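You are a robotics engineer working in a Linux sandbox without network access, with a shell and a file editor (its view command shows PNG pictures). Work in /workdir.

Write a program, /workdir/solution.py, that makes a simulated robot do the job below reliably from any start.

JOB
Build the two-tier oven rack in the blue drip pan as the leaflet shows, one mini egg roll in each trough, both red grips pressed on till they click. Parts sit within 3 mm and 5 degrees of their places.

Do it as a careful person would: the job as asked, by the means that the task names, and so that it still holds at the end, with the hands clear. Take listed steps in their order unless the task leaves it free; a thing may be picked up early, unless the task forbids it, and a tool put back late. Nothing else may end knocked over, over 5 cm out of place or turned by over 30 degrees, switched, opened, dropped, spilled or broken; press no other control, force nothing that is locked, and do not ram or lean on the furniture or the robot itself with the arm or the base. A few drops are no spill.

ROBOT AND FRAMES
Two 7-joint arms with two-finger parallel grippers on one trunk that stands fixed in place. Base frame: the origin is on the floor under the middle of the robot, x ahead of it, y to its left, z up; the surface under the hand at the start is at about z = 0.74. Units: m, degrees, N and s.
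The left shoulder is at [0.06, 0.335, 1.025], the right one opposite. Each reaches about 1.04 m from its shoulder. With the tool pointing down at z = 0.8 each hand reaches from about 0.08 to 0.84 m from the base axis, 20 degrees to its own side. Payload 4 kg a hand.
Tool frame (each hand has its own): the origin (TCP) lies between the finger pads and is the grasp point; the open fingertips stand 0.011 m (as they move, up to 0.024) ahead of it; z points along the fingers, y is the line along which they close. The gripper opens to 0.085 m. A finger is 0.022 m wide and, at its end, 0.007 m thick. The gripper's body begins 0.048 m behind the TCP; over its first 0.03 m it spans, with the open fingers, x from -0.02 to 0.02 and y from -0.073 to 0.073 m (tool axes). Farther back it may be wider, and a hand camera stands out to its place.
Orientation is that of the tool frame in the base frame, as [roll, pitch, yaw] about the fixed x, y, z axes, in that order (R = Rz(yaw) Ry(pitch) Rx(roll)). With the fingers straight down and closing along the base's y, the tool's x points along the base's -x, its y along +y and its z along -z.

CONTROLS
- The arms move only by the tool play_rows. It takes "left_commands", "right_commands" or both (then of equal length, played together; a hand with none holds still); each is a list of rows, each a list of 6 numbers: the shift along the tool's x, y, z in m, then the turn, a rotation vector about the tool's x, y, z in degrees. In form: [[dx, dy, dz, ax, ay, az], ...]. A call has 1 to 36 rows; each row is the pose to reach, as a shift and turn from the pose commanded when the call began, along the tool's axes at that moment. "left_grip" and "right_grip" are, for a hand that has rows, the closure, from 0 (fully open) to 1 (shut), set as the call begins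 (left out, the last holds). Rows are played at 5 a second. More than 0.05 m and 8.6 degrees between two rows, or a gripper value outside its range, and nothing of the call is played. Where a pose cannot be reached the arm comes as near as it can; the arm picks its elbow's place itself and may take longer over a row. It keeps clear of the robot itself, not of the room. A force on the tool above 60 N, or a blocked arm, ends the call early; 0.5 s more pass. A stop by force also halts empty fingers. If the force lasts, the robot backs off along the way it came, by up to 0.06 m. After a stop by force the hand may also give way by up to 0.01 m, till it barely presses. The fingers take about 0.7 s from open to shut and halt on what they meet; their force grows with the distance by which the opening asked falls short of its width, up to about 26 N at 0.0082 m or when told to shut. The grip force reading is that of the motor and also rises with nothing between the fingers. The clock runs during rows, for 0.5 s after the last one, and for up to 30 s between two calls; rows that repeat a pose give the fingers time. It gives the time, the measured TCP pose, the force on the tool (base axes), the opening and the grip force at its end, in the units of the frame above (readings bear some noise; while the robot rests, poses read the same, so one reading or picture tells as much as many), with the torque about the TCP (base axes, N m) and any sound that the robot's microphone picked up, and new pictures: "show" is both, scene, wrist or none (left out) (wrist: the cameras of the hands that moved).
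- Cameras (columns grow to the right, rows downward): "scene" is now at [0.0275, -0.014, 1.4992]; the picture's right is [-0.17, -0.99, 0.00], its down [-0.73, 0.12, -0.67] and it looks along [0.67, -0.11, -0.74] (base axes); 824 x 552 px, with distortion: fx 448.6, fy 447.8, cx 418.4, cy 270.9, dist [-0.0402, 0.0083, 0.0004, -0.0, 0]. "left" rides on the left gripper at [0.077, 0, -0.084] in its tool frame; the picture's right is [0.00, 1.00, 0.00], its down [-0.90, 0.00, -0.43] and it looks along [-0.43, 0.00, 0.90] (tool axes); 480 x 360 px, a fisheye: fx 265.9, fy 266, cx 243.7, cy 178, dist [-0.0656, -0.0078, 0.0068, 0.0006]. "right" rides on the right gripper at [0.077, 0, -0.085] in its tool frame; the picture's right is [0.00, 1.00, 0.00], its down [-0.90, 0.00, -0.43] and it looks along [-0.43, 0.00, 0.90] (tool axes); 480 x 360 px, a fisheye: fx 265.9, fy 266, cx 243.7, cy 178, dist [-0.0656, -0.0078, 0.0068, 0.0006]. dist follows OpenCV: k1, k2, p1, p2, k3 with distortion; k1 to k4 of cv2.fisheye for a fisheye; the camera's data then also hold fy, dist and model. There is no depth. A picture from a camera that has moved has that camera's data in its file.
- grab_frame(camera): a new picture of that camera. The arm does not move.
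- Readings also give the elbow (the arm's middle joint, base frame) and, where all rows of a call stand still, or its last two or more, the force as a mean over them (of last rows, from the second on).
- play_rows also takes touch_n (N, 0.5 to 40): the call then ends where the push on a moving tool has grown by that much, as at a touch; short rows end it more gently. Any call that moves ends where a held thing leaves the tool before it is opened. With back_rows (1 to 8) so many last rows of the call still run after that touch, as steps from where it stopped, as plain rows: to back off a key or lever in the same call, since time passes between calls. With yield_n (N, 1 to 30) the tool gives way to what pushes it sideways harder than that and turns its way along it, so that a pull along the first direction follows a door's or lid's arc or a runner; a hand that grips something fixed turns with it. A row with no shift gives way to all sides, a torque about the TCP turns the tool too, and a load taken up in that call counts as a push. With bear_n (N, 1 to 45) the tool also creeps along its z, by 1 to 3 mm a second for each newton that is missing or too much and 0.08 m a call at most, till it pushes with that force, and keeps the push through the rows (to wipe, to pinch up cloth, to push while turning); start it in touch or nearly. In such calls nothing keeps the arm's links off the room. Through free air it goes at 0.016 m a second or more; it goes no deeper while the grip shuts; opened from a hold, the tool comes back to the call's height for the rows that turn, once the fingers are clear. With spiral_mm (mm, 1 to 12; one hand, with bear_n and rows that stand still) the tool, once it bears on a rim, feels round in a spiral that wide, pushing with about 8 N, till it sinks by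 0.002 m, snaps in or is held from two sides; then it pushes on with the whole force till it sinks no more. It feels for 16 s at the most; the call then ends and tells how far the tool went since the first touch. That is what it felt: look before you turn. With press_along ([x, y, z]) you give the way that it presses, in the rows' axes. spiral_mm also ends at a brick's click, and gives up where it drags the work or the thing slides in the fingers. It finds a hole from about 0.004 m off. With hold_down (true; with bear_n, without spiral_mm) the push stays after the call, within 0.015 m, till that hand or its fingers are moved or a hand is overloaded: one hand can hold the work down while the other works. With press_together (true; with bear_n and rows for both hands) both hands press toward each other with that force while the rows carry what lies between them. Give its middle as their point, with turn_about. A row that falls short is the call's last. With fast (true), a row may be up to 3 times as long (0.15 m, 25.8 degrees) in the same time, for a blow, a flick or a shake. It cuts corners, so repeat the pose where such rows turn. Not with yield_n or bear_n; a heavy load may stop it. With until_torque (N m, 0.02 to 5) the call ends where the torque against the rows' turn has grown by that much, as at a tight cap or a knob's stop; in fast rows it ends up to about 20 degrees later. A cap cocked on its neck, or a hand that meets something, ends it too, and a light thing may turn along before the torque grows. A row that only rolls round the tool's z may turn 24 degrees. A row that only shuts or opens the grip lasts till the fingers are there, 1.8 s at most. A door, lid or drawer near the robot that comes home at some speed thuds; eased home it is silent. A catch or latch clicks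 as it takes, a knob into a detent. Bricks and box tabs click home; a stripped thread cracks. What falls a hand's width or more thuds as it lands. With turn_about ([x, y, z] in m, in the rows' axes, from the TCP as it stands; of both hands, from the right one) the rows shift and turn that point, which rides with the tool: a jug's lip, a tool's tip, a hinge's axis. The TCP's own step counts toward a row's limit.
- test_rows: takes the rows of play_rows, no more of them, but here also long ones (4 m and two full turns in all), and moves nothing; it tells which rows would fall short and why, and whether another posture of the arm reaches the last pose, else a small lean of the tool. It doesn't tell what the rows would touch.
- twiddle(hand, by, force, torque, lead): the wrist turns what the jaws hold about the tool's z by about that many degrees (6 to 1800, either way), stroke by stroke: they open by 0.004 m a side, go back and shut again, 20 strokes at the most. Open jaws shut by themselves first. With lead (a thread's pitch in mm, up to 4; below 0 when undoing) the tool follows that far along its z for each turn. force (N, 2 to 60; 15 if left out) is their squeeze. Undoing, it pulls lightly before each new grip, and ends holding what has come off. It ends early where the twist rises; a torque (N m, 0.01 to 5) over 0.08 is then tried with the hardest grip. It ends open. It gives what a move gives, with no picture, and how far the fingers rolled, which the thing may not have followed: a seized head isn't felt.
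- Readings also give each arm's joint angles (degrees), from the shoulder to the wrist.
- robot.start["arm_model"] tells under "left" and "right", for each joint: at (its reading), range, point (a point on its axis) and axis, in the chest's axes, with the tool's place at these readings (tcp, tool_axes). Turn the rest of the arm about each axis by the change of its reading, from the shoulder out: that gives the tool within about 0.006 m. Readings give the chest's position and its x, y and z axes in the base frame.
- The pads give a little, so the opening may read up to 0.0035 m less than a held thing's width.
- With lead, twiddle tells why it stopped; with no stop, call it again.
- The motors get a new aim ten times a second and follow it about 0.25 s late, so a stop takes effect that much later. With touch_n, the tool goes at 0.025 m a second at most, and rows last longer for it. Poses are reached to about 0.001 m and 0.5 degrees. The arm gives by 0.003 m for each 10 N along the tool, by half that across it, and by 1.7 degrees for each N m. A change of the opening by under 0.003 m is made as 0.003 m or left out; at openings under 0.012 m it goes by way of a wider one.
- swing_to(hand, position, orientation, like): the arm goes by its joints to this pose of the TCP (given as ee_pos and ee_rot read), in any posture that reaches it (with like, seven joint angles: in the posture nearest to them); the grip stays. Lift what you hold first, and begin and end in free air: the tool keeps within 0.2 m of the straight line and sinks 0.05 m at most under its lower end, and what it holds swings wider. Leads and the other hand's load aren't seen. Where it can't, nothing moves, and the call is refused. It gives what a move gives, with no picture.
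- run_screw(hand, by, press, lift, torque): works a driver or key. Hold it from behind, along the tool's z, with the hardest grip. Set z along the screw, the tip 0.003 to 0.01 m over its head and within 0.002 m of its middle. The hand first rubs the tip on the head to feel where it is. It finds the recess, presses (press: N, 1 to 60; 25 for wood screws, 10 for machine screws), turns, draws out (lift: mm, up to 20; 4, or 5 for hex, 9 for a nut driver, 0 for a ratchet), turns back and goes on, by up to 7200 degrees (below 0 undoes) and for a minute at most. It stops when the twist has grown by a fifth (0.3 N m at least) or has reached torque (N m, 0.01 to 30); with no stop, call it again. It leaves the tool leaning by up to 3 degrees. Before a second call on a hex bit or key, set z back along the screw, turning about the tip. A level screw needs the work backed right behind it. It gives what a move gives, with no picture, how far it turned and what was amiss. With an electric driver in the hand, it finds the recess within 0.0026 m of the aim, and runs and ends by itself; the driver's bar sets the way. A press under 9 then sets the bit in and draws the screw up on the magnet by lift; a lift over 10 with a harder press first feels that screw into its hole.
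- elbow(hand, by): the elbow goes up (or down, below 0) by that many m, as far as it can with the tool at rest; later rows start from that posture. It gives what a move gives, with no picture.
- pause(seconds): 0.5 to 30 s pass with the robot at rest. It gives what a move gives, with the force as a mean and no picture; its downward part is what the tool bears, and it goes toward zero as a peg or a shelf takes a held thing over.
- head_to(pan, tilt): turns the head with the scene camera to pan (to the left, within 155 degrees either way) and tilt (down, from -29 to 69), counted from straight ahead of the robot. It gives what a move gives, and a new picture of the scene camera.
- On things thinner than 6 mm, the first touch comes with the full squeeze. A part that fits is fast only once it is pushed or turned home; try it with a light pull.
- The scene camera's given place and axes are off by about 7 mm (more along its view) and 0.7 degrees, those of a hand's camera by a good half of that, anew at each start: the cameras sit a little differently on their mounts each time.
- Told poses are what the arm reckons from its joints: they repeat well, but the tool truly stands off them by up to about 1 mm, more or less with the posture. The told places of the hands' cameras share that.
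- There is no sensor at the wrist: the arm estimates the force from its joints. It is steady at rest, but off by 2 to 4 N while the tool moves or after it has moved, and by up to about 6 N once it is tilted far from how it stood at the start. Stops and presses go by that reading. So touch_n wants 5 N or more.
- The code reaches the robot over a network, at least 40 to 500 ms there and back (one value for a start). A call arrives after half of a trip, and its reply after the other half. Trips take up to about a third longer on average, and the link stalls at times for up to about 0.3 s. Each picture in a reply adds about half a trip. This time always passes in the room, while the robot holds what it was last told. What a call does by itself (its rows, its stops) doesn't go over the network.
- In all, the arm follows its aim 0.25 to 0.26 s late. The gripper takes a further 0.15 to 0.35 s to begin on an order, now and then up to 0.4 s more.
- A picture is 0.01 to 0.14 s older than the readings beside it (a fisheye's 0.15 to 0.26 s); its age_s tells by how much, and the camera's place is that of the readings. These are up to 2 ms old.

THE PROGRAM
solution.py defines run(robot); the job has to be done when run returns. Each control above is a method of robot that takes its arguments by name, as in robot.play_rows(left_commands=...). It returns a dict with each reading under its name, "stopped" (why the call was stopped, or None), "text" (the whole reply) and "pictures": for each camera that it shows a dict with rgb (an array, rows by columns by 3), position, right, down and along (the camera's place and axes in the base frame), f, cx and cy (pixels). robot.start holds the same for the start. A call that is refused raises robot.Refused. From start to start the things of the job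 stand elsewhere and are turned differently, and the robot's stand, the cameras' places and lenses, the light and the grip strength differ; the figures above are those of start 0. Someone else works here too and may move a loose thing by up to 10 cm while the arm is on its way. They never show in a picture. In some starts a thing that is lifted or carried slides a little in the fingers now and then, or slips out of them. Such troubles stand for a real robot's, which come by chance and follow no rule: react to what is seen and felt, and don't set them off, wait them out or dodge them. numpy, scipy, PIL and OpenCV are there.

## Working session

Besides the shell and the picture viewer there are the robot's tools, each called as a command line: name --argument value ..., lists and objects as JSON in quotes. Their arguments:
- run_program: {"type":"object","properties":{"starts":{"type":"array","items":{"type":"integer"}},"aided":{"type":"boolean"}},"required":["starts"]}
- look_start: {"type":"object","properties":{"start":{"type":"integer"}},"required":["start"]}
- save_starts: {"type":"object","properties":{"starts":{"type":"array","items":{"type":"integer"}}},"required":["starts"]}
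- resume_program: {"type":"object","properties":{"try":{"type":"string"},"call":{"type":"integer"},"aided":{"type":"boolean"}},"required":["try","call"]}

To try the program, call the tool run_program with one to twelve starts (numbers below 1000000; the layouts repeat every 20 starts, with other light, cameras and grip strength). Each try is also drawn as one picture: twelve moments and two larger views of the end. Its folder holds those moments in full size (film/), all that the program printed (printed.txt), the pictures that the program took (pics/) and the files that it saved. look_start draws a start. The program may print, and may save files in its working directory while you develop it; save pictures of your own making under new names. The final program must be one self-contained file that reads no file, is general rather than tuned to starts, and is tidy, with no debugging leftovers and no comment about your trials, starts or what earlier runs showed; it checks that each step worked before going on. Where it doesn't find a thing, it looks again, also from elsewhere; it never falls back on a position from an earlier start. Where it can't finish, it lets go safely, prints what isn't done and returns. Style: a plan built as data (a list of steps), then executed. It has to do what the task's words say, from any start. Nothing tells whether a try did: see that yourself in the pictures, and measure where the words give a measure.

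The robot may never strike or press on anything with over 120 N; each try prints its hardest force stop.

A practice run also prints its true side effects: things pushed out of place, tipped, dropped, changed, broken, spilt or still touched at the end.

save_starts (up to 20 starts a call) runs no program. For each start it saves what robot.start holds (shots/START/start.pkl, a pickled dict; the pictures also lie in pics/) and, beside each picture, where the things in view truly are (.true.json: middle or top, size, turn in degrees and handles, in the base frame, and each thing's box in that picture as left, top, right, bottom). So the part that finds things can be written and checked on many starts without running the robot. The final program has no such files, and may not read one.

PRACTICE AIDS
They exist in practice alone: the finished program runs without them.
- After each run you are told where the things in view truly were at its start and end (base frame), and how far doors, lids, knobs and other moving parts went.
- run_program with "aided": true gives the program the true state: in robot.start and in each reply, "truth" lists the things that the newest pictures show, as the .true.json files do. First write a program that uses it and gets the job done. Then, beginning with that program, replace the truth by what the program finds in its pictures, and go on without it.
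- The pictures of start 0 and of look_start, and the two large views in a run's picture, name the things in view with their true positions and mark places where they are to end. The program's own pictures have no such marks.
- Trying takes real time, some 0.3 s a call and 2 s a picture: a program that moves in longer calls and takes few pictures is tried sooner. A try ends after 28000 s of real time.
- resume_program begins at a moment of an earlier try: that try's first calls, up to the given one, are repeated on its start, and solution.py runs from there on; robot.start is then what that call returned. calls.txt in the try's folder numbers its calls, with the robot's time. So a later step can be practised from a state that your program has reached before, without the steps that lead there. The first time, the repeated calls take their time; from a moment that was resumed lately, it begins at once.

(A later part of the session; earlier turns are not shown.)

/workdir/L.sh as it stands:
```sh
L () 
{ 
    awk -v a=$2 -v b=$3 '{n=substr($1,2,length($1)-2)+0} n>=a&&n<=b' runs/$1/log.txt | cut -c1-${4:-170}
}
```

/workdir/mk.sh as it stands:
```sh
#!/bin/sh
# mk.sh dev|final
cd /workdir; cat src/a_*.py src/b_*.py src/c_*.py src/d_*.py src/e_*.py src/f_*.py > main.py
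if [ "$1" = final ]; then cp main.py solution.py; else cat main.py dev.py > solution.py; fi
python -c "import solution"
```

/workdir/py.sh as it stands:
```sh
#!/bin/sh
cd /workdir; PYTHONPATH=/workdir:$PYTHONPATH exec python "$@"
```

```bash
cd /workdir; cat src/c_vision.py
```

```text
# ---------------------------------------------------------------- seeing

@dataclass
class Lens:
    """What is learnt about the hand camera: its pose on the tool and its colour balance."""
    mount: np.ndarray
    gains: np.ndarray = 1.0
    slack: tuple = (0.005, 0.005, 0.005, 0.5, 0.5, 0.5)


class View:
    """One fisheye picture with the pose of the hand that took it."""

    def __init__(self, picture, tool, gap, lens):
        self.picture, self.tool, self.gap, self.lens, self.shades = picture, tool, gap, lens, {}
        rows, columns = np.indices(picture['rgb'].shape[:2])
        self.blind = np.hypot(columns - picture['cx'], rows - picture['cy']) > 250
        self.blind[:4] = self.blind[-4:] = self.blind[:, :4] = self.blind[:, -4:] = True
        self.blind |= self.cover(finger_pieces(gap) + [PALM], tool, 3)

    @property
    def camera(self):
        return self.tool @ self.lens.mount

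    def shade(self, shape):
        """The picture in the shape's shade and in plain brightness, both relative to the light round about."""
        if shape not in self.shades:
            rgb = (self.picture['rgb'] * self.lens.gains).astype(np.float32)
            light = cv2.GaussianBlur(rgb.max(axis=2), (0, 0), 10)[..., None] + 30
            self.shades[shape] = np.dstack([shape.shade(*rgb.transpose(2, 0, 1)), shape.contrast * rgb[..., 1]]) / light
        return self.shades[shape]

    def pixels(self, points):
        """Where points given in the camera's frame show in the picture."""
        lens = self.picture
        off_axis = np.hypot(points[..., 0], points[..., 1]) + 1e-12
        angle = np.minimum(np.arctan2(off_axis, points[..., 2]), 1.5)
        scale = angle * np.polyval([*lens['dist'][::-1], 1], angle ** 2) / off_axis
        return points[..., :2] * scale[..., None] * (lens['f'], lens['fy']) + (lens['cx'], lens['cy'])

    def shows(self, point):
        point = carried(inv(self.camera), point)
        return norm(point) < 0.5 and not sample(self.blind, self.pixels(point))

    def rims(self, pieces, pose):
        """The outline of each piece as a closed chain of points in the camera's frame, some 3 px apart."""
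        to_camera = inv(self.camera) @ pose
        for piece in pieces:
            points = carried(to_camera, piece)
            middle = points.mean(axis=0) / norm(points.mean(axis=0))
            depth = points @ middle
            if middle[2] < 0.1 or depth.min() < 0.005:
                continue
            across = np.array([middle[2], 0, -middle[0]]) / np.hypot(middle[0], middle[2])
            flat = points @ np.c_[across, np.cross(middle, across)] / depth[:, None] * self.picture['f']
            hull = cv2.convexHull(flat.astype(np.float32), returnPoints=False).ravel()
            hull = np.r_[hull, hull[0]]
            length = np.r_[0, np.cumsum(norm(np.diff(flat[hull], axis=0), axis=1))]
            stops = np.linspace(0, length[-1], max(12, int(length[-1] / 3)), endpoint=False)
            yield np.stack([np.interp(stops, length, column) for column in points[hull].T], axis=1)

    def fill(self, rims):
        mask = np.zeros(self.picture['rgb'].shape[:2], np.uint8)
        for rim in rims:
            cv2.fillPoly(mask, [np.round(self.pixels(rim) * 8).astype(np.int32)], 1, shift=3)
        return mask

    def cover(self, pieces, pose, margin):
        return cv2.dilate(self.fill(self.rims(pieces, pose)), np.ones((margin, margin), np.uint8)) > 0

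    def hidden(self, parts):
        """Where the hand, the picture's border or these parts block the view."""
        pieces = [carried(part.pose, piece) for part in parts for piece in part.shape.solid]
        return self.blind | self.cover(pieces, np.eye(4), 5)

    def outline(self, shape, pose, hidden):
        """Points on the visible silhouette (in the part's frame), their pixels and outward normals."""
        rims = list(self.rims(shape.faces or shape.solid, pose))
        if not rims:
            return np.zeros((0, 3)), np.zeros((0, 2)), np.zeros((0, 2))
        chains = [self.pixels(rim) for rim in rims]
        along = np.vstack([np.roll(chain, -1, 0) - np.roll(chain, 1, 0) for chain in chains])
        normals = along[:, ::-1] * (1, -1) / (norm(along, axis=1, keepdims=True) + 1e-9)
        pixels, inside = np.vstack(chains), self.fill([*rims, *self.rims(shape.glossy, pose)])
        seen = (sample(hidden, pixels) == 0) & (sample(inside, pixels + 2 * normals) == 0)
        seen &= sample(inside, pixels + 3.5 * normals) == 0
        return carried(inv(pose) @ self.camera, np.vstack(rims)[seen]), pixels[seen], normals[seen]


def sample(image, pixels):
    """The image's values at these pixels: nearest for masks, interpolated otherwise."""
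    if image.dtype != np.float32:
        columns, rows = np.moveaxis(np.round(pixels).astype(int).clip(0, np.array(image.shape[::-1]) - 1), -1, 0)
        return image[rows, columns]
    if not pixels.size:
        return np.zeros(pixels.shape[:-1] + image.shape[2:], np.float32)
    return cv2.remap(image, pixels.astype(np.float32), None, cv2.INTER_CUBIC, borderMode=cv2.BORDER_REPLICATE)


def stands_out(views, part, twins=()):
    """Whether a good share of the part shows beside its twins, and two thirds of that in its own tone."""
    insides = [view.cover(part.shape.solid, part.pose, 1) & ~view.blind for view in views]
    own = np.concatenate([view.shade(part.looks)[inside & ~view.hidden(twins), 0]
                          for view, inside in zip(views, insides)])
    return len(own) > 0.3 * np.sum(insides) and np.percentile(own, 33) > part.shape.tone


def edges_near(shade, pixels, normals, span):
    """How far out along each normal the shade falls most steeply; NaN where it does not fall."""
    steps = np.arange(-span - 1, span + 1.1, 0.5)
    lines = pixels[:, None] + steps[:, None] * normals[:, None]
    sideways = normals[:, None, ::-1] * (1, -1)
    profile = sum(sample(shade, lines + k * sideways) for k in (-1, 0, 1)) / 3
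    change, steps = profile[:, :-3] - profile[:, 3:], (steps[:-3] + steps[3:]) / 2
    fall = change[..., 0] + abs(change[..., 1])
    before, here, after = fall[:, :-2], fall[:, 1:-1], fall[:, 2:]
    peaks = (here >= before) & (here > after) & (here > 0.07)
    best = np.arange(len(pixels)), np.argmax(peaks * here * np.exp(-0.5 * (steps[1:-1] / span) ** 2), axis=1)
    fine = 0.25 * (before - after)[best] / np.minimum((before - 2 * here + after)[best], -1e-9)
    return np.where(peaks[best], steps[1:-1][best[1]] + fine, np.nan)


@dataclass
class Match:
    pose: np.ndarray
    lens_offset: np.ndarray
    share: float             # the share of the visible outline that lies on an edge
    witnesses: int           # the number of views that show a fair stretch of it


DRIFT = 0.8                  # how far, in px, views from different postures of the arm disagree


def match(views, shape, pose, slack, covers=(), pivot=None, spans=(8, 5, 3, 2, 2)):
    """Moves the shape from pose till its outline lies on the edges of the views.

    slack is how far it may be off along and about the pivot's axes (m, degrees); covers are parts
    that may hide it. The camera moves on its mount too, within the slack of the lens.
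    """
    pivot = moved(pose[:3, 3]) if pivot is None else pivot
    scales = np.r_[slack[:3], slack[3:] * shape.turns, views[0].lens.slack]
    free = np.flatnonzero(scales)
    drift = DRIFT * (len(views) > 1)
    shades = [view.shade(shape) for view in views]
    hidden = [view.hidden(covers) for view in views]

    def unpack(state):
        values = np.zeros(len(scales))
        values[free] = state[:len(free)] * scales[free]
        return pivot @ nudged(values[:6]) @ inv(pivot) @ pose, nudged(values[6:])

    def misses(state):
        guess, offset = unpack(state)
        return in_picture @ state[len(free):] + np.concatenate([
            ((view.pixels(carried(inv(view.camera @ offset) @ guess, points)) - edges) * normals).sum(axis=1)
            for view, (points, edges, normals) in zip(views, pairs)])

    state = np.zeros(len(free) + 1 + 2 * len(views))     # the poses, the outline's swell, each view's drift
    unit = np.eye(len(state))
    for span in spans:
        guess, offset = unpack(state)
        pairs, visible = [], 0
        for view, shade, mask, shift in zip(views, shades, hidden, drift * state[len(free) + 1:].reshape(-1, 2)):
            points, pixels, normals = view.outline(shape, view.camera @ inv(view.camera @ offset) @ guess, mask)
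            out = edges_near(shade, pixels + shift, normals, span)
            hit = ~np.isnan(out)
            pairs.append((points[hit], (pixels + shift + out[:, None] * normals)[hit], normals[hit]))
            visible += len(points)
        in_picture = np.insert(drift * block_diag(*[normals for _, _, normals in pairs]), 0, 0.3, axis=1)
        for _ in range(3):
            miss = misses(state)
            slopes = np.column_stack([*[(misses(state + 1e-3 * step) - miss) / 1e-3 for step in unit[:len(free)]],
                                      in_picture])
            weights = 1 / (1 + (miss / max(0.6, span / 4)) ** 2)
            state -= np.linalg.solve(slopes.T @ (slopes * weights[:, None]) + unit, slopes.T @ (weights * miss) + state)
    hits = np.split(abs(misses(state)) < 1.2, np.cumsum([len(points) for points, _, _ in pairs]))
    counts = np.array([part.sum() for part in hits])
    return Match(*unpack(state), counts.sum() / max(visible, 1), (counts >= 8).sum())


def best_match(views, shape, pose, shifts, **options):
    """The match from pose or, where that is clearly better, from pose moved by one of the shifts."""
    found = match(views, shape, pose, **options)
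    if found.share > 0.97:
        return found
    rivals = [match(views, shape, moved(shift) @ pose, **options) for shift in shifts]
    return max([found, *rivals], key=lambda rival: rival.share * (rival.witnesses > 0) + 0.02 * (rival is found))


CELL = 0.002
AREA = np.stack(np.meshgrid(np.arange(0.12, 1.0, CELL), np.arange(-0.8, 0.45, CELL), indexing='ij'), axis=-1)


def plan_view(views, shape, height):
    """The shape's shade on a level plane over AREA, as the views that see each spot agree on it."""
    points = np.dstack([AREA, np.full(AREA.shape[:2], height)])
    total, seen = np.zeros((2, *AREA.shape[:2]), np.float32)
    for view in views:
        pixels = view.pixels(carried(inv(view.camera), points))
        weight = ~sample(view.blind, pixels) / norm(points - view.camera[:3, 3], axis=2) ** 4
        total += weight * sample(view.shade(shape)[..., 0].clip(-0.8, 0.6), pixels)
        seen += weight
    unseen = seen == 0
    plan = total / (seen + unseen)
    plan[unseen] = np.median(plan[~unseen])
    return plan


def stencil(pieces, pose):
    """A filter that gives the mean inside the pieces' plan less the mean just around it."""
    half = int(norm(carried(pose, np.vstack(pieces))[:, :2], axis=1).max() / CELL) + 6
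    mask = np.zeros((2 * half + 1,) * 2, np.uint8)
    for piece in pieces:
        corners = (carried(pose, piece)[:, 1::-1] / CELL + half) * 8
        cv2.fillConvexPoly(mask, cv2.convexHull(np.round(corners).astype(np.int32)), 1, shift=3)
    around = cv2.dilate(mask, np.ones((9, 9), np.uint8)) - cv2.dilate(mask, np.ones((3, 3), np.uint8))
    return (mask / mask.sum() - around / around.sum()).astype(np.float32)


def likely_poses(views, shape, rest, count):
    """The spots and turns at which the shape, lying as rest says, best fits the views."""
    pieces = shape.faces or shape.solid
    points = carried(rest, np.vstack(pieces))
    plan = plan_view(views, shape, np.median(points[:, 2]))
    radius = norm(points[:, :2], axis=1).max()
    yaws = np.linspace(0, 180, int(radius / 0.002), endpoint=False)
    girth = cv2.distanceTransform(np.uint8(stencil(pieces, rest) > 0), cv2.DIST_L2, 3).max()
    plan = cv2.morphologyEx(cv2.GaussianBlur(plan, (0, 0), 0.7), cv2.MORPH_TOPHAT, np.ones((2 * int(girth) + 7,) * 2))
    fits = np.stack([cv2.filter2D(plan, -1, stencil(pieces, turned('z', yaw) @ rest)) for yaw in yaws])
    best = fits.max(axis=0)
    for _ in range(count):
        spot = np.unravel_index(best.argmax(), best.shape)
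        yield moved([*AREA[spot], 0]) @ turned('z', yaws[fits[(slice(None), *spot)].argmax()]) @ rest
        best[norm(AREA - AREA[spot], axis=2) < min(radius, 0.03)] = -1


def likely_tilt(views, shape, pose):
    """The pose, shifted and tilted by ever smaller random trials till the shape's thin bars lie on its shade."""
    random = np.random.default_rng(0)
    points = np.vstack([np.linspace(*piece[[0, -1]], 2 + int(norm(piece[0] - piece[-1]) / 0.012))
                        for piece in shape.faces or shape.solid])
    ridges = [cv2.morphologyEx(view.shade(shape)[..., 0], cv2.MORPH_TOPHAT, np.ones((11, 11))).clip(0, 0.5)
              * ~view.blind for view in views]
    best = np.zeros(6)
    for spread in (1, 0.7, 0.5, 0.3, 0.2):
        trials = best + spread * random.normal(size=(400, 6)) * (0.003, 0.003, 0.012, 12, 15, 1.5)
        places = np.array([carried(pose @ nudged(trial), points) for trial in trials])
        scores = sum(sample(cv2.GaussianBlur(ridge, (0, 0), 1 + 2 * spread),
                            view.pixels(carried(inv(view.camera), places))) for view, ridge in zip(views, ridges))
        best = trials[scores.mean(axis=1).argsort()[-4:]].mean(axis=0)
    return pose @ nudged(best)
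```

```bash
cd /workdir; ls runs/044_start45/pics/*.png | tail -22 | xargs -n1 basename | tr '\n' ' '; ./py.sh - <<'E'
import cv2, numpy as np, glob
fs=sorted(glob.glob('runs/044_start45/pics/1[4-9]*_right.png'))[:12]
ims=[cv2.putText(cv2.imread(f),f.split('/')[-1][:3],(5,25),0,0.8,(0,255,255),2) for f in fs]
while len(ims)%3: ims.append(ims[0]*0)
cv2.imwrite('tmp/v.png',np.vstack([np.hstack(ims[i:i+3]) for i in range(0,len(ims),3)]))
E
cat dev.py | head -150
```

```text
151_right.png 153_right.png 159_right.png 164_right.png 166_right.png 168_right.png 171_right.png 174_right.png 176_right.png 181_right.png 186_right.png 188_right.png 190_right.png 193_right.png 195_right.png 198_right.png 204_right.png 208_right.png 211_right.png 214_right.png 217_right.png 220_right.png 

# ================================================================ DEV HARNESS
import pickle, time, os
np.set_printoptions(suppress=True, linewidth=200, precision=2)
NAMES = {PAN: 'blue drip pan', LOWER: 'black lower rack', UPPER: 'silver upper rack', LOWER_ON_BLUE: 'black lower rack', ROLL: 'mini egg roll', LEG: 'rack leg', LEG_LYING: 'rack leg', GRIP: 'red grip'}
CENTRE = {PAN: .009, LOWER: .023, LOWER_ON_BLUE: .023, UPPER: .022}
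DEV = dict(log=[], n=0, calls=0, truth=[], cases=[], views={}, bench=None, t0=time.process_time())
_print = print
def print(*a):
    with open('log.txt', 'a') as f: _print(f"[{DEV['calls']}]", *a, file=f)
    s = str(a[0])
    if not s.startswith(('   ', 'take', 'search', 'done')) or 'WATCH' in s or (s == '   text' and 'snap' not in str(a) and 'out of reach' not in str(a)): _print(f"[{DEV['calls']}]", *a, flush=True)
def true_of(shape, pose, truth):
    c = carried(pose, np.array([0, 0, CENTRE.get(shape, 0)]))
    L = [t for t in truth if t['name'] == NAMES[shape]]
    if not L: return None
    t = min(L, key=lambda t: norm(t['centre'] - c)); d = (c - t['centre']) * 1e3
    if shape is GRIP and norm(d) > 25: return None
    ax = pose[:3, 1 if shape is GRIP else 0]; yaw = np.degrees(np.arctan2(ax[1], ax[0]))
    if shape is GRIP and t['tilt'] > 45: yaw += 90
    return d, (0 if shape is LEG else near_angle(2 * (yaw - t['yaw']), 0) / 2), t
def err(shape, pose, truth):
    e = true_of(shape, pose, truth)
    return '-' if e is None else '(%.1f %.1f %.1f|%.1f t%d)' % (*e[0], e[1], e[2]['tilt'])
_play = Arm.play
def play(self, rows, side='right', **o):
    DEV['calls'] += 1
    try: return _play(self, rows, side, **o)
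    finally:
        r = self.reading; x = [l[:170] for l in r['text'].split('\n') if not l.startswith(('left_', 'right_', 'chest', 'head pan', 'clock', 'right joints', 'left joints')) and 'as much as was asked' not in l and 'picture' not in l and 'stops so far' not in l]
        if x: print('   text', x)
        j = r['right_joint angles']; DEV['j6'], was = j[5], DEV.get('j6', 90)
        if j[5] < 5 <= was: print('FLIP', stance_of(self.tool), j)
        DEV.setdefault('log', []).append((DEV['calls'], o, len(rows), {k: v for k, v in r.items() if k.startswith('right') or k in ('stopped', 'clock')}))
Arm.play = play
def watch(r):
    T = r.get('truth', []); b = DEV['bench']; old = DEV['truth']
    for t in T:
        L = [o for o in old if o['name'] == t['name']]
        if L and min(norm(np.array(o['centre']) - t['centre']) for o in L) > .008 and not (b.held and NAMES[b.held.shape] == t['name']) and not any(norm(carried(p.pose, np.array([0, 0, CENTRE.get(p.shape, 0)])) - t['centre']) < .005 for p in b.parts) and DEV['calls'] > 40: print('   WATCH', t['name'], t['centre'], t['yaw'], t['tilt'])
    DEV['truth'] = old + T
TAG = {}
_look = Arm.look
def look(self):
    v = _look(self); watch(self.reading); v.truth = self.reading.get('truth', []); v.id = DEV['calls']; b = DEV['bench']; TAG[id(v.picture)] = (v.truth, v.id)
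    DEV['views'][v.id] = dict(picture={**v.picture, 'rgb': cv2.imencode('.png', v.picture['rgb'][..., ::-1])[1]}, tool=v.tool, gap=v.gap, truth=v.truth,
        parts=[(p.shape.name, p.pose.copy(), bool(p.base), p is b.held) for p in b.parts], in_hand=b.in_hand, mount=self.lens.mount.copy(), gains=self.lens.gains)
    e = b.held and true_of(b.held.shape, v.tool @ b.in_hand, v.truth)
    if e and (norm(e[0]) > 3 or 3 < abs(e[1]) < 85 or (abs(e[2]['tilt'] - np.degrees(np.arccos(min(1, abs((v.tool @ b.in_hand)[2, 2]))))) > 3 and b.held.shape in (LOWER, UPPER, LEG))): print('SLID', b.held.shape.name, err(b.held.shape, v.tool @ b.in_hand, v.truth), 'in tool', v.tool[:3, :3].T @ e[0])
    if b.held and v.truth: print('   load', b.held.shape.name, err(b.held.shape, v.tool @ b.in_hand, v.truth), 'gap %.1f F %.1f' % (self.gap * 1e3, self.squeeze))
    return v
Arm.look = look
_match = match
def match(views, shape, pose, slack, covers=(), pivot=None, **k):
    m = _match(views, shape, pose, slack, covers, pivot, **k)
    for v in views: v.truth, v.id = TAG[id(v.picture)]
    truth = [t for v in views for t in v.truth]
    DEV['cases'].append(dict(views=[v.id for v in views], shape=shape.name, pose=pose.copy(), slack=slack, covers=[(p.shape.name, p.pose.copy()) for p in covers], pivot=pivot, k=k, out=(m.pose.copy(), m.share, m.witnesses), gains=views[0].lens.gains, mount=views[0].lens.mount.copy(), lslack=views[0].lens.slack))
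    if len(views) == 1 or 'spans' in k:
        print('   fit', shape.name, 'held' if pivot is not None else '', '%.2f/%d' % (m.share, m.witnesses), 'moved %.1f %.1f' % tuple(np.array(apart(pose, m.pose)) * (1e3, 1)), err(shape, m.pose, truth), *([twist_of(m.lens_offset) * [1e3, 1e3, 1e3, 1, 1, 1], 'table %.4f' % m.pose[2, 3]] if 'spans' in k else []))
    e = true_of(shape, m.pose, truth)
    if CHEAT and len(views) == 1 and e is not None and (not convincing(m) or norm(e[0]) > 5):
        e0 = true_of(shape, pose, truth)
        if e0 is not None and norm(e0[0]) < 4:
            print('   CHEAT', shape.name); m.pose = pose; m.share, m.witnesses = 1, 99
    return m
_search = Bench.search
def search(self, shape, views):
    new = _search(self, shape, views); truth = views[-1].truth + [t for v in views for t in v.truth]; parts = self.loose(shape)
    es = [true_of(shape, p.pose, truth) for p in parts]
    print('search', shape.name, len(parts), 'missing %d' % self.missing(shape), *[err(shape, p.pose, truth) if e else p.place * 1e3 for p, e in zip(parts, es) if e is None or norm(e[0]) > 3], 'cpu %.0f' % (time.process_time() - DEV['t0'])); return new
Bench.search = search
_take = Builder.take
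def take(self, part, move, base=None):
    if move.hold: print('take', part.shape.name, 'cost %.1f' % move.cost, stance_of(part.pose @ move.grasp), '->', stance_of(move.goal @ move.grasp))
    _take(self, part, move, base); print('   took gap %.1f F %.1f' % (self.arm.gap * 1e3, self.arm.squeeze), self.arm.reading['right_joint angles'])
Builder.take = take
_lower = Builder.lower
def lower(self, goal, entry, force):
    r = _lower(self, goal, entry, force); print('   lowered short %.1f' % (r * 1e3), self.arm.reading['right_ft_force'], self.arm.reading['right_joint angles']); return r
Builder.lower = lower
_gauge = Builder.gauge
def gauge(self, goal, entry):
    h = self.in_hand.copy(); _gauge(self, goal, entry); print('GAUGED slide %.1f' % (norm((self.in_hand - h)[:3, 3]) * 1e3))
Builder.gauge = gauge
_centre = Builder.centre
def centre(self, part, rack):
    z = self.arm.tool[2, 3]; n = DEV['calls']; f = self.arm.reading['right_ft_force']; _centre(self, part, rack); T = {t['name']: t for t in DEV['truth']}; a, b = T[NAMES[rack.shape]], T[NAMES[PAN]]
    print('   centred', part.shape.name, 'calls', DEV['calls'] - n, 'lift %.1f' % ((self.arm.tool[2, 3] - z) * 1e3), 'true', (np.array(a['centre']) - b['centre'])[:2] * 1e3, near_angle(2 * (a['yaw'] - b['yaw']), 0) / 2, 'F', f, self.arm.reading['right_ft_force'])
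Builder.centre = centre
_unmoved = Builder.unmoved
def unmoved(self, part):
    r = _unmoved(self, part); print('   unmoved', r); return r
Builder.unmoved = unmoved
_swing = Arm.swing
def swing(self, *a):
    DEV['calls'] += 1; _swing(self, *a); print('   swung', self.reading['right_joint angles'])
Arm.swing = swing
_init = Bench.__init__
def init(self, robot):
    _init(self, robot); DEV['bench'] = self
Bench.__init__ = init
_run = run
CHEAT = False
def verdict():
    T = DEV['bench'].arm.robot.head_to(pan=-12, tilt=48)['truth']
    def frame(shape, ref=None):
        t = next(t for t in T if t['name'] == NAMES[shape]); p = moved(np.array(t['centre']) - Z * CENTRE[shape]) @ turned('z', t['yaw'])
        return p if ref is None else facing(p, ref[:3, 0])
    P = frame(PAN); F = {PAN: P, LOWER: frame(LOWER, P), UPPER: frame(UPPER, P)}; up = {PAN: 0, LOWER: 4, UPPER: 76}; out = {}
    for s in PLAN:
        if s.shape is None: continue
        for k, goal in enumerate((F[s.base] @ s.local, raised(P, up[s.base] * MM) @ s.local)):
            goal = goal @ turned('z', FITS[s.shape].yaws[0]) @ turned('z', 90 * (s.shape is GRIP)); e = true_of(s.shape, goal, T)
            if e is None and s.shape is GRIP: continue
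            o = out.setdefault(s.shape.name, [0, 0, 0]); o[k] = max(o[k], norm(e[0]) if e else 99); o[2] = max(o[2], abs(e[1]) if e else 99)
    print('VERDICT', 'ok' if max(max(o[:2]) for o in out.values()) < 3 else 'CHECK', *['%s %.1f/%.1f/%d' % (k, *o) for k, o in out.items()])
def run(robot):
    try: _run(robot)
    finally:
        try: verdict()
        except Exception as e: print('no verdict', repr(e))
        pickle.dump({k: DEV[k] for k in ('cases', 'views', 'log')}, open('dev.pkl', 'wb'))
        print('cpu %.0f' % (time.process_time() - DEV['t0']), 'views', len(DEV['views']))
```

View /workdir/tmp/v.png

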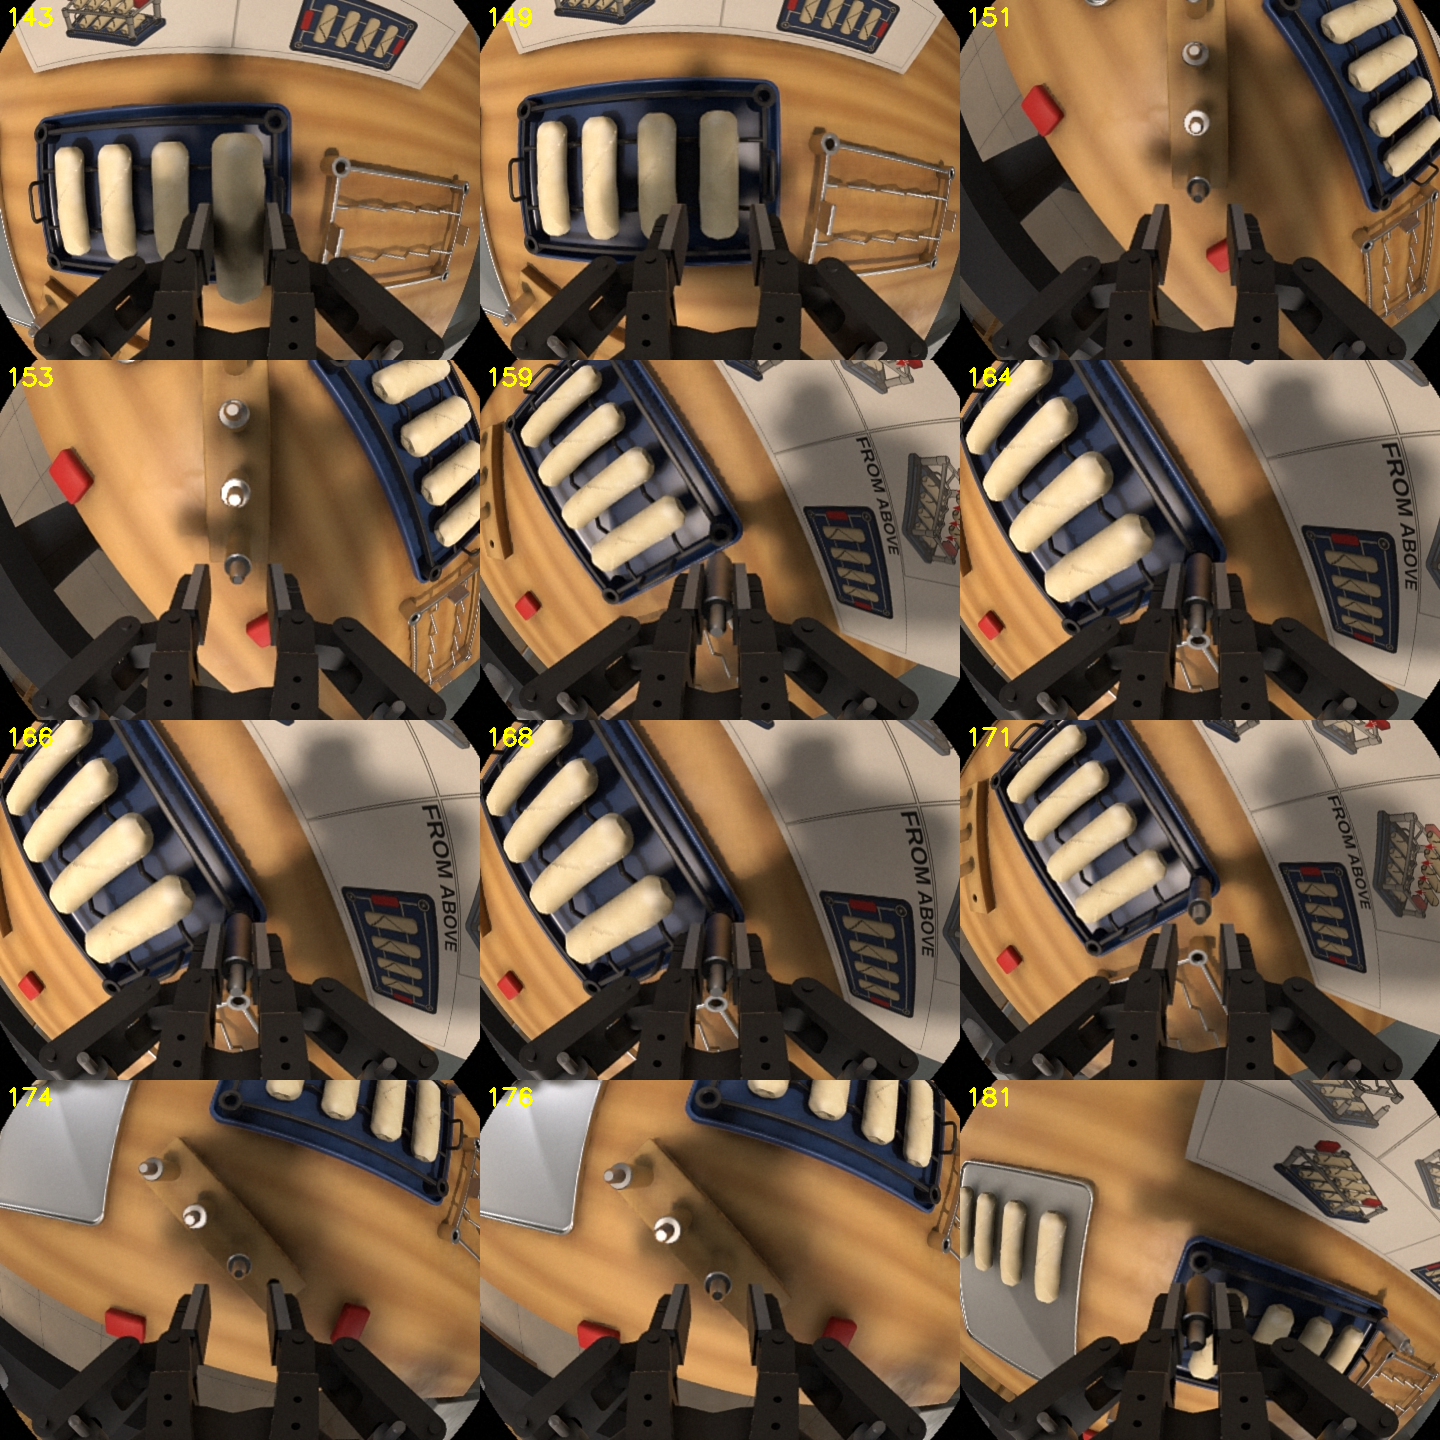

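```bash
cd /workdir; ./py.sh - <<'E'
import cv2, numpy as np, glob
fs=sorted(glob.glob('runs/044_start45/pics/*_right.png'))[-11:-2]
ims=[cv2.putText(cv2.imread(f),f.split('/')[-1][:3],(5,25),0,0.8,(0,255,255),2) for f in fs]
while len(ims)%3: ims.append(ims[0]*0)
cv2.imwrite('tmp/v.png',np.vstack([np.hstack(ims[i:i+3]) for i in range(0,len(ims),3)]))
E
./mk.sh dev
```

```text
(no output)
```

run_program --starts '[45]' --aided true

```text
start 45: the program ran to its end; ended at 771 s after 365 calls; force stops 0; side effects: none; picture: runs/045_start45/film.png
truly, at the start (base frame, m): blue drip pan middle [0.653, -0.139, 0.749], turned -86.0 degrees; black lower rack middle [0.445, -0.403, 0.763], turned -95.0 degrees; silver upper rack middle [0.625, -0.39, 0.762], turned -93.0 degrees; rack leg middle [0.522, -0.02, 0.783], turned -119.0 degrees; rack leg middle [0.502, -0.054, 0.783], turned -119.0 degrees; rack leg middle [0.483, -0.089, 0.783], turned -119.0 degrees; rack leg middle [0.463, -0.124, 0.783], turned -119.0 degrees; mini egg roll middle [0.504, 0.233, 0.757], turned 8.0 degrees; mini egg roll middle [0.511, 0.182, 0.757], turned 8.0 degrees; mini egg roll middle [0.518, 0.13, 0.757], turned 8.0 degrees; mini egg roll middle [0.525, 0.079, 0.757], turned 8.0 degrees; mini egg roll middle [0.623, 0.249, 0.757], turned 8.0 degrees; mini egg roll middle [0.63, 0.198, 0.757], turned 8.0 degrees; mini egg roll middle [0.637, 0.146, 0.757], turned 8.0 degrees; mini egg roll middle [0.644, 0.095, 0.757], turned 8.0 degrees; red grip middle [0.365, -0.007, 0.748], turned -173.0 degrees
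truly, at the end (base frame, m): blue drip pan middle [0.653, -0.139, 0.749], turned -86.0 degrees; black lower rack middle [0.653, -0.139, 0.767], turned -86.0 degrees; silver upper rack middle [0.653, -0.139, 0.838], turned -86.0 degrees; rack leg middle [0.603, -0.243, 0.793], turned -115.0 degrees; rack leg middle [0.588, -0.044, 0.793], turned -116.0 degrees; rack leg middle [0.704, -0.035, 0.793], turned -115.0 degrees; rack leg middle [0.719, -0.234, 0.793], turned -115.0 degrees; mini egg roll middle [0.659, -0.205, 0.769], turned 4.0 degrees; mini egg roll middle [0.654, -0.162, 0.769], turned 4.0 degrees; mini egg roll middle [0.652, -0.118, 0.769], turned 4.0 degrees; mini egg roll middle [0.648, -0.074, 0.769], turned 4.0 degrees; mini egg roll middle [0.655, -0.162, 0.841], turned 4.0 degrees; mini egg roll middle [0.653, -0.118, 0.841], turned 4.0 degrees; mini egg roll middle [0.658, -0.206, 0.841], turned 4.0 degrees; mini egg roll middle [0.649, -0.074, 0.841], turned 4.0 degrees; red grip middle [0.661, -0.239, 0.858], turned -85.0 degrees
[347] egg roll into the upper trough at 22 mm: the egg roll sits 2.3 mm off its place, or askew
[364] VERDICT ok lower rack 0.0/0.0/0 egg roll 1.8/1.8/0 leg 1.4/1.4/0 upper rack 0.0/0.0/0 red grip 1.1/1.1/1
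[364] cpu 37 views 110
```

View /workdir/tmp/v.png

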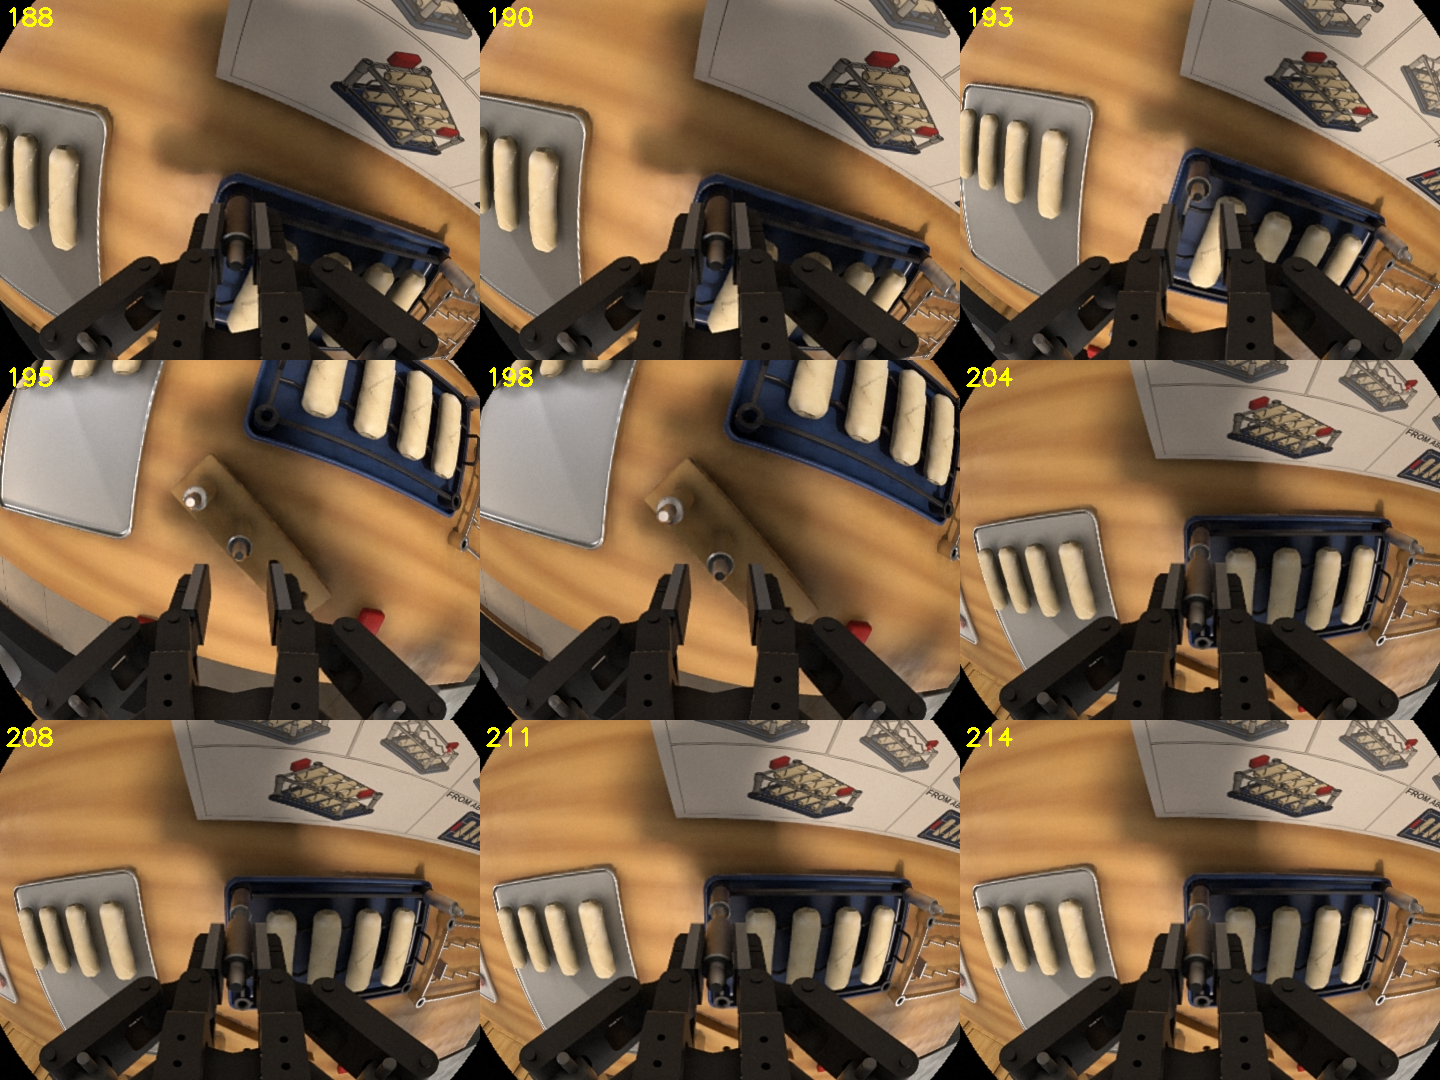

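```bash
cd /workdir; source L.sh; L 045_start45 125 175 200
```

```text
[125]    fit leg  0.93/1 moved 0.2 0.0 (-0.0 -0.2 0.0|0.0 t0)
[125]    unmoved True
[128]    took gap 14.8 F 29.6 [-8.1, 43.7, -51.9, 105.3, 43.1, 48.1, -4.0]
[130]    load leg (0.4 -0.5 0.3|0.0 t0) gap 14.8 F 30.0
[130]    fit drip pan  1.00/1 moved 0.8 0.0 (0.0 -0.4 0.0|0.3 t0)
[130]    fit lower rack  0.93/1 moved 0.4 0.0 (-0.3 -0.8 0.0|0.2 t0)
[132]    lowered short -0.0 [-2.8, -0.5, 5.9] [-10.7, 68.0, -51.5, 52.0, 45.0, 73.3, 36.6]
[134]    fit drip pan  1.00/0 moved 0.1 0.0 (-0.0 -0.4 0.0|0.3 t0)
[134]    centred leg calls 2 lift 0.0 true [0. 0.] 0.0 F [-2.8, -0.5, 5.9] [-1.7, -0.5, 4.0]
[137]    fit drip pan  1.00/1 moved 0.3 0.0 (-0.3 -0.5 0.0|0.4 t0)
[137]    fit lower rack  0.94/1 moved 0.1 0.1 (-0.7 -0.9 0.0|0.2 t0)
[137]    fit leg  0.89/1 moved 0.3 0.0 (-0.1 0.0 0.0|0.0 t0)
[137] done: leg into the socket at 100, 58 mm
[137] take leg cost 0.2 [   0.48   -0.09    0.8     3.42   -9.4  -160.  ] -> [   0.7    -0.04    0.81    4.1    -9.12 -155.79]
[139]    fit leg  0.97/1 moved 0.5 0.0 (-0.1 -0.1 0.0|0.0 t0)
[141]    fit leg  0.90/1 moved 0.4 0.0 (-0.1 -0.5 0.0|0.0 t0)
[141]    unmoved True
[144]    took gap 14.8 F 30.2 [8.5, 37.3, -33.1, 106.1, 38.0, 37.1, -44.1]
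[146]    load leg (0.1 0.2 0.0|0.0 t0) gap 14.8 F 30.1
[146]    fit drip pan  1.00/1 moved 0.3 0.2 (-0.4 -0.7 0.0|0.2 t0)
[146]    fit lower rack  0.86/1 moved 0.1 0.1 (-0.7 -1.2 0.0|-0.0 t0)
[148]    lowered short 0.0 [-1.4, -0.7, 5.0] [11.9, 63.7, -34.8, 53.2, 36.0, 61.2, -18.0]
[150]    fit drip pan  1.00/1 moved 1.2 0.3 (0.3 0.2 0.0|-0.1 t0)
[150]    fit lower rack  0.88/1 moved 1.9 0.7 (-1.1 -0.8 0.0|0.4 t0)
[152]    fit drip pan  1.00/1 moved 0.2 0.1 (0.2 0.0 0.0|0.0 t0)
[152]    fit lower rack  0.89/1 moved 1.7 0.0 (-0.8 -1.4 0.0|0.1 t0)
[154]    fit drip pan  1.00/1 moved 0.4 0.2 (0.4 0.4 0.0|-0.2 t0)
[154]    fit lower rack  0.90/1 moved 1.4 0.1 (-1.2 -0.8 -0.0|-0.3 t0)
[155]    centred leg calls 7 lift -0.1 true [1. 0.] 0.0 F [-1.4, -0.7, 5.0] [-1.3, -2.9, 4.0]
[159]    fit drip pan  1.00/1 moved 1.2 0.3 (0.2 -0.8 0.0|0.1 t0)
[159]    fit lower rack  0.84/1 moved 2.1 0.5 (-0.6 -1.1 -0.0|-0.4 t0)
[159]    fit leg  0.90/1 moved 2.4 0.0 (0.7 -0.8 -0.0|0.0 t0)
[159] done: leg into the socket at -100, 58 mm
[159] take leg cost 0.0 [   0.5    -0.05    0.8    -0.      0.   -160.  ] -> [   0.59   -0.04    0.81   -0.      0.   -156.42]
[161]    fit leg  1.00/1 moved 0.2 0.0 (0.5 -0.5 0.0|0.0 t0)
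[164]    fit leg  0.94/1 moved 0.3 0.0 (0.3 -0.3 0.0|0.0 t0)
[164]    unmoved True
[167]    took gap 14.8 F 29.7 [11.9, 46.3, -35.1, 86.9, 30.2, 56.4, -35.3]
[169]    load leg (0.1 -0.2 0.5|0.0 t0) gap 14.8 F 29.9
[169]    fit drip pan  1.00/1 moved 1.2 0.2 (-0.3 0.4 0.0|0.3 t0)
[169]    fit lower rack  0.83/1 moved 0.9 0.2 (-0.8 -0.8 -0.0|-0.4 t0)
[171]    lowered short 0.2 [-0.8, 0.9, 4.4] [13.0, 57.2, -34.1, 67.6, 31.8, 63.9, -24.8]
[173]    fit drip pan  1.00/1 moved 0.2 0.0 (-0.3 0.5 0.0|0.3 t0)
[173]    fit lower rack  0.83/1 moved 1.3 0.1 (0.0 1.7 -0.0|-0.5 t0)
[175]    fit drip pan  1.00/1 moved 0.3 0.0 (-0.2 0.3 0.0|0.3 t0)
[175]    fit lower rack  0.83/1 moved 0.9 0.1 (-0.0 1.1 -0.0|-0.6 t0)
[175]    centred leg calls 4 lift -0.1 true [0. 0.] 1.0 F [-0.8, 0.9, 4.4] [-0.2, 0.6, 0.2]
```

```bash
cd /workdir; cat tmp/creep.py; cat off.py; for r in runs/039_* runs/040_* runs/041_* runs/045_*; do echo $r $(grep -h "centred" $r/log.txt | sed -E 's/.*centred ([a-z]+).*calls ([0-9]+).*true \[([^]]*)\] ([-0-9.]+).*/\1:\2(\3|\4)/' | tr -s ' '); done
```

```text
import sys, pickle, glob, re, numpy as np
for r in sys.argv[1:]:
    d = pickle.load(open(f'runs/{r}/dev.pkl','rb'))
    done = {int(m.group(1)): m.group(2) for m in (re.match(r'\[(\d+)\] done: (.*)', l) for l in open(f'runs/{r}/log.txt')) if m}
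    last=None; pan=None; print('==',r)
    for i,v in sorted(d['views'].items()):
        T={t['name']:t for t in v['truth']}
        if 'blue drip pan' in T: pan=T['blue drip pan']
        l=T.get('black lower rack')
        if l is None or pan is None: continue
        o=(np.array(l['centre'])-pan['centre'])*1e3
        if np.linalg.norm(o[:2])>20 or o[2]>25: continue
        key=(tuple(np.round(np.array(l['centre'][:2])*1e3)),l['yaw'],tuple(np.round(np.array(pan['centre'][:2])*1e3)),pan['yaw'])
        if key!=last:
            nxt=min([k for k in done if k>=i],default=None)
            print(i,'off',np.round(o[:2]),'yaw',(l['yaw']-pan['yaw']+90)%180-90,'pan',pan['centre'][:2],pan['yaw'],done.get(nxt))
        last=key
"""offline helpers on dev.pkl files"""
import sys, pickle, glob, time
sys.path.insert(0,'/workdir')
from main import *
import main
np.set_printoptions(suppress=True, linewidth=200, precision=2)
SH={s.name:s for s in (PAN,LOWER,UPPER,ROLL,LEG,GRIP)}
NAMES = {PAN: 'blue drip pan', LOWER: 'black lower rack', UPPER: 'silver upper rack', LOWER_ON_BLUE: 'black lower rack', ROLL: 'mini egg roll', LEG: 'rack leg', LEG_LYING: 'rack leg', GRIP: 'red grip'}
CENTRE = {PAN: .009, LOWER: .023, LOWER_ON_BLUE: .023, UPPER: .022}
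def load(run):
    d=pickle.load(open(glob.glob(f'/workdir/runs/{run}*/dev.pkl')[0] if not run.endswith('.pkl') else run,'rb'))
    return d
def view(d,i,lens=None):
    r=d['views'][i]; p=dict(r['picture']); p['rgb']=cv2.imdecode(p['rgb'],1)[...,::-1].copy()
    v=View(p,r['tool'],r['gap'],lens or Lens(r['mount'].copy(),r['gains'],np.zeros(6))); v.truth=r['truth']; v.id=i; v.rec=r
    return v
def true_of(shape, pose, truth):
    c = carried(pose, np.array([0, 0, CENTRE.get(shape, 0)]))
    L = [t for t in truth if t['name'] == NAMES[shape]]
    if not L: return None
    t = min(L, key=lambda t: norm(t['centre'] - c)); d = (c - t['centre']) * 1e3
    if shape is GRIP and norm(d) > 25: return None
    ax = pose[:3, 1 if shape is GRIP else 0]; yaw = np.degrees(np.arctan2(ax[1], ax[0]))
    if shape is GRIP and t['tilt'] > 45: yaw += 90
    return d, (0 if shape is LEG else near_angle(2 * (yaw - t['yaw']), 0) / 2), t
def err(shape, pose, truth):
    e = true_of(shape, pose, truth)
    return '-' if e is None else '(%.1f %.1f %.1f|%.1f t%d)' % (*e[0], e[1], e[2]['tilt'])
def true_pose(shape,t):
    return moved(np.array(t['centre']) - Z * CENTRE.get(shape, 0)) @ turned('z', t['yaw'])
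def draw(v,items,sc=2,crop=None,img=None):
    im=cv2.resize((v.picture['rgb'] if img is None else img)[...,::-1],None,fx=sc,fy=sc,interpolation=cv2.INTER_CUBIC)
    for shape,pose,col in items:
        _,px,_=v.outline(shape,pose,v.blind)
        for p in px: cv2.circle(im,tuple(np.round((p+.5)*sc-.5).astype(int)),1,col,-1)
    if crop: im=im[crop[1]*sc:crop[3]*sc,crop[0]*sc:crop[2]*sc]
    return im
def tile(ims,cols,out):
    h=max(i.shape[0] for i in ims); w=max(i.shape[1] for i in ims)
    ims=[np.pad(i,((0,h-i.shape[0]),(0,w-i.shape[1]),(0,0))) for i in ims]
    while len(ims)%cols: ims.append(ims[0]*0)
    cv2.imwrite(out,np.vstack([np.hstack(ims[i:i+cols]) for i in range(0,len(ims),cols)]))
def survey_set(run, n=10):
    d=load(run); ids=list(d['views'])[:n]
    lens=Lens(d['views'][ids[0]]['mount'].copy()); vs=[view(d,i,lens) for i in ids]
    lens.gains=wood_gains(vs[:4]); truth=list({(t['name'],tuple(t['centre'])):t for v in vs for t in v.truth}.values())
    p=true_pose(LOWER,[t for t in truth if t['name']==NAMES[LOWER]][0])
    m=match(vs,LOWER,p,np.array([.01,.01,0,0,0,5]),spans=(14,10,8,6,4,3,2,2))
    lens.mount=lens.mount@m.lens_offset; lens.slack=np.zeros(6)
    return vs,truth
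def showlog(d,a,b):
    for n,o,k,r in d['log']:
        if a<=n<=b:
            T=moved(r['right_ee_pos'])@turned('xyz',r['right_ee_rot']); s=stance_of(T)
            print(n,'t%.1f'%r['clock'],k,{x:(round(y,3) if isinstance(y,float) else y) for x,y in o.items() if x!='press_along'},np.round(s[:3]*1e3,1),np.round(s[3:],1),'F',r['right_ft_force'],'gap %.1f %.1f'%(r['right_finger_gap']*1e3,r['right_gripper_force']),(r['stopped'] or '')[:40])
runs/039_start21 lower:4(0. 1.|1.0) leg:2(-1. 1.|1.0) leg:2(-1. 1.|1.0) leg:2(-1. 1.|1.0) leg:2(-1. 1.|1.0) upper:6( 0. -1.|1.0)
runs/039_start24 lower:4(0. 0.|0.0) leg:6(0. 0.|0.0) leg:4(1. 0.|0.0) leg:2(1. 0.|0.0) leg:6( 0. -1.|0.0) upper:2( 0. -1.|0.0)
runs/039_start25 lower:2(0. 0.|0.0) leg:6( 0. -1.|0.0) leg:4( 0. -1.|0.0) leg:2( 0. -1.|0.0) leg:6( 0. -1.|0.0) upper:2(1. 0.|0.0)
runs/039_start26 lower:4( 0. -1.|0.0) leg:6( 2. -1.|1.0) leg:2( 2. -1.|1.0) leg:4(1. 0.|1.0) leg:4( 0. -1.|0.0) upper:4( 1. -1.|0.0)
runs/040_start27 lower:4( 0. -1.|0.0) leg:2(0. 0.|1.0) leg:6( 1. -1.|0.0) leg:6(-1. 1.|0.0) leg:6(-1. 0.|1.0) upper:2(0. 0.|1.0)
runs/040_start28 lower:4(0. 1.|0.0) leg:2(1. 0.|0.0) leg:2(1. 0.|0.0) leg:2(1. 0.|0.0) leg:6( 0. -1.|0.0) upper:4(1. 0.|1.0)
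runs/040_start29 lower:7(1. 1.|1.0) leg:2(-1. 1.|0.0) leg:2(-1. 1.|0.0) leg:6( 0. -1.|0.0) leg:7( 0. -1.|0.0) upper:6(1. 0.|0.0)
runs/041_start31 lower:6(1. 0.|0.0) leg:6(1. 1.|0.0) leg:2(1. 1.|0.0) leg:4(1. 1.|0.0) leg:6(0. 0.|0.0) upper:4(1. 0.|0.0)
runs/041_start32 lower:6(0. 0.|0.0) leg:7(0. 0.|0.0) leg:2(0. 0.|0.0) leg:6(0. 0.|0.0) leg:6(0. 0.|0.0) upper:6(0. 0.|0.0)
runs/041_start33 lower:2( 0. -1.|0.0) leg:2(0. 0.|0.0) leg:2(-1. 0.|0.0) leg:4(0. 0.|0.0) leg:2(0. 0.|0.0) upper:2(0. 1.|0.0)
runs/041_start34 lower:4(0. 0.|0.0) leg:6(0. 0.|0.0) leg:4(0. 0.|0.0) leg:2(0. 0.|0.0) leg:2(0. 0.|0.0) upper:2(2. 1.|0.0)
runs/041_start35 lower:4( 0. -1.|0.0) leg:6(0. 0.|0.0) leg:6(1. 0.|-1.0) leg:6(0. 1.|0.0) leg:4(-1. 1.|0.0) upper:4(1. 0.|0.0)
runs/041_start36 lower:4( 0. -1.|0.0) leg:6(0. 0.|1.0) leg:6( 0. -1.|0.0) leg:6(-1. 0.|1.0) leg:6(-1. 0.|1.0) upper:2(-1. 0.|1.0)
runs/045_start45 lower:7(0. 1.|0.0) leg:2(0. 0.|0.0) leg:7(1. 0.|0.0) leg:4(0. 0.|1.0) leg:4(0. 0.|0.0) upper:6( 0. -1.|0.0)
```

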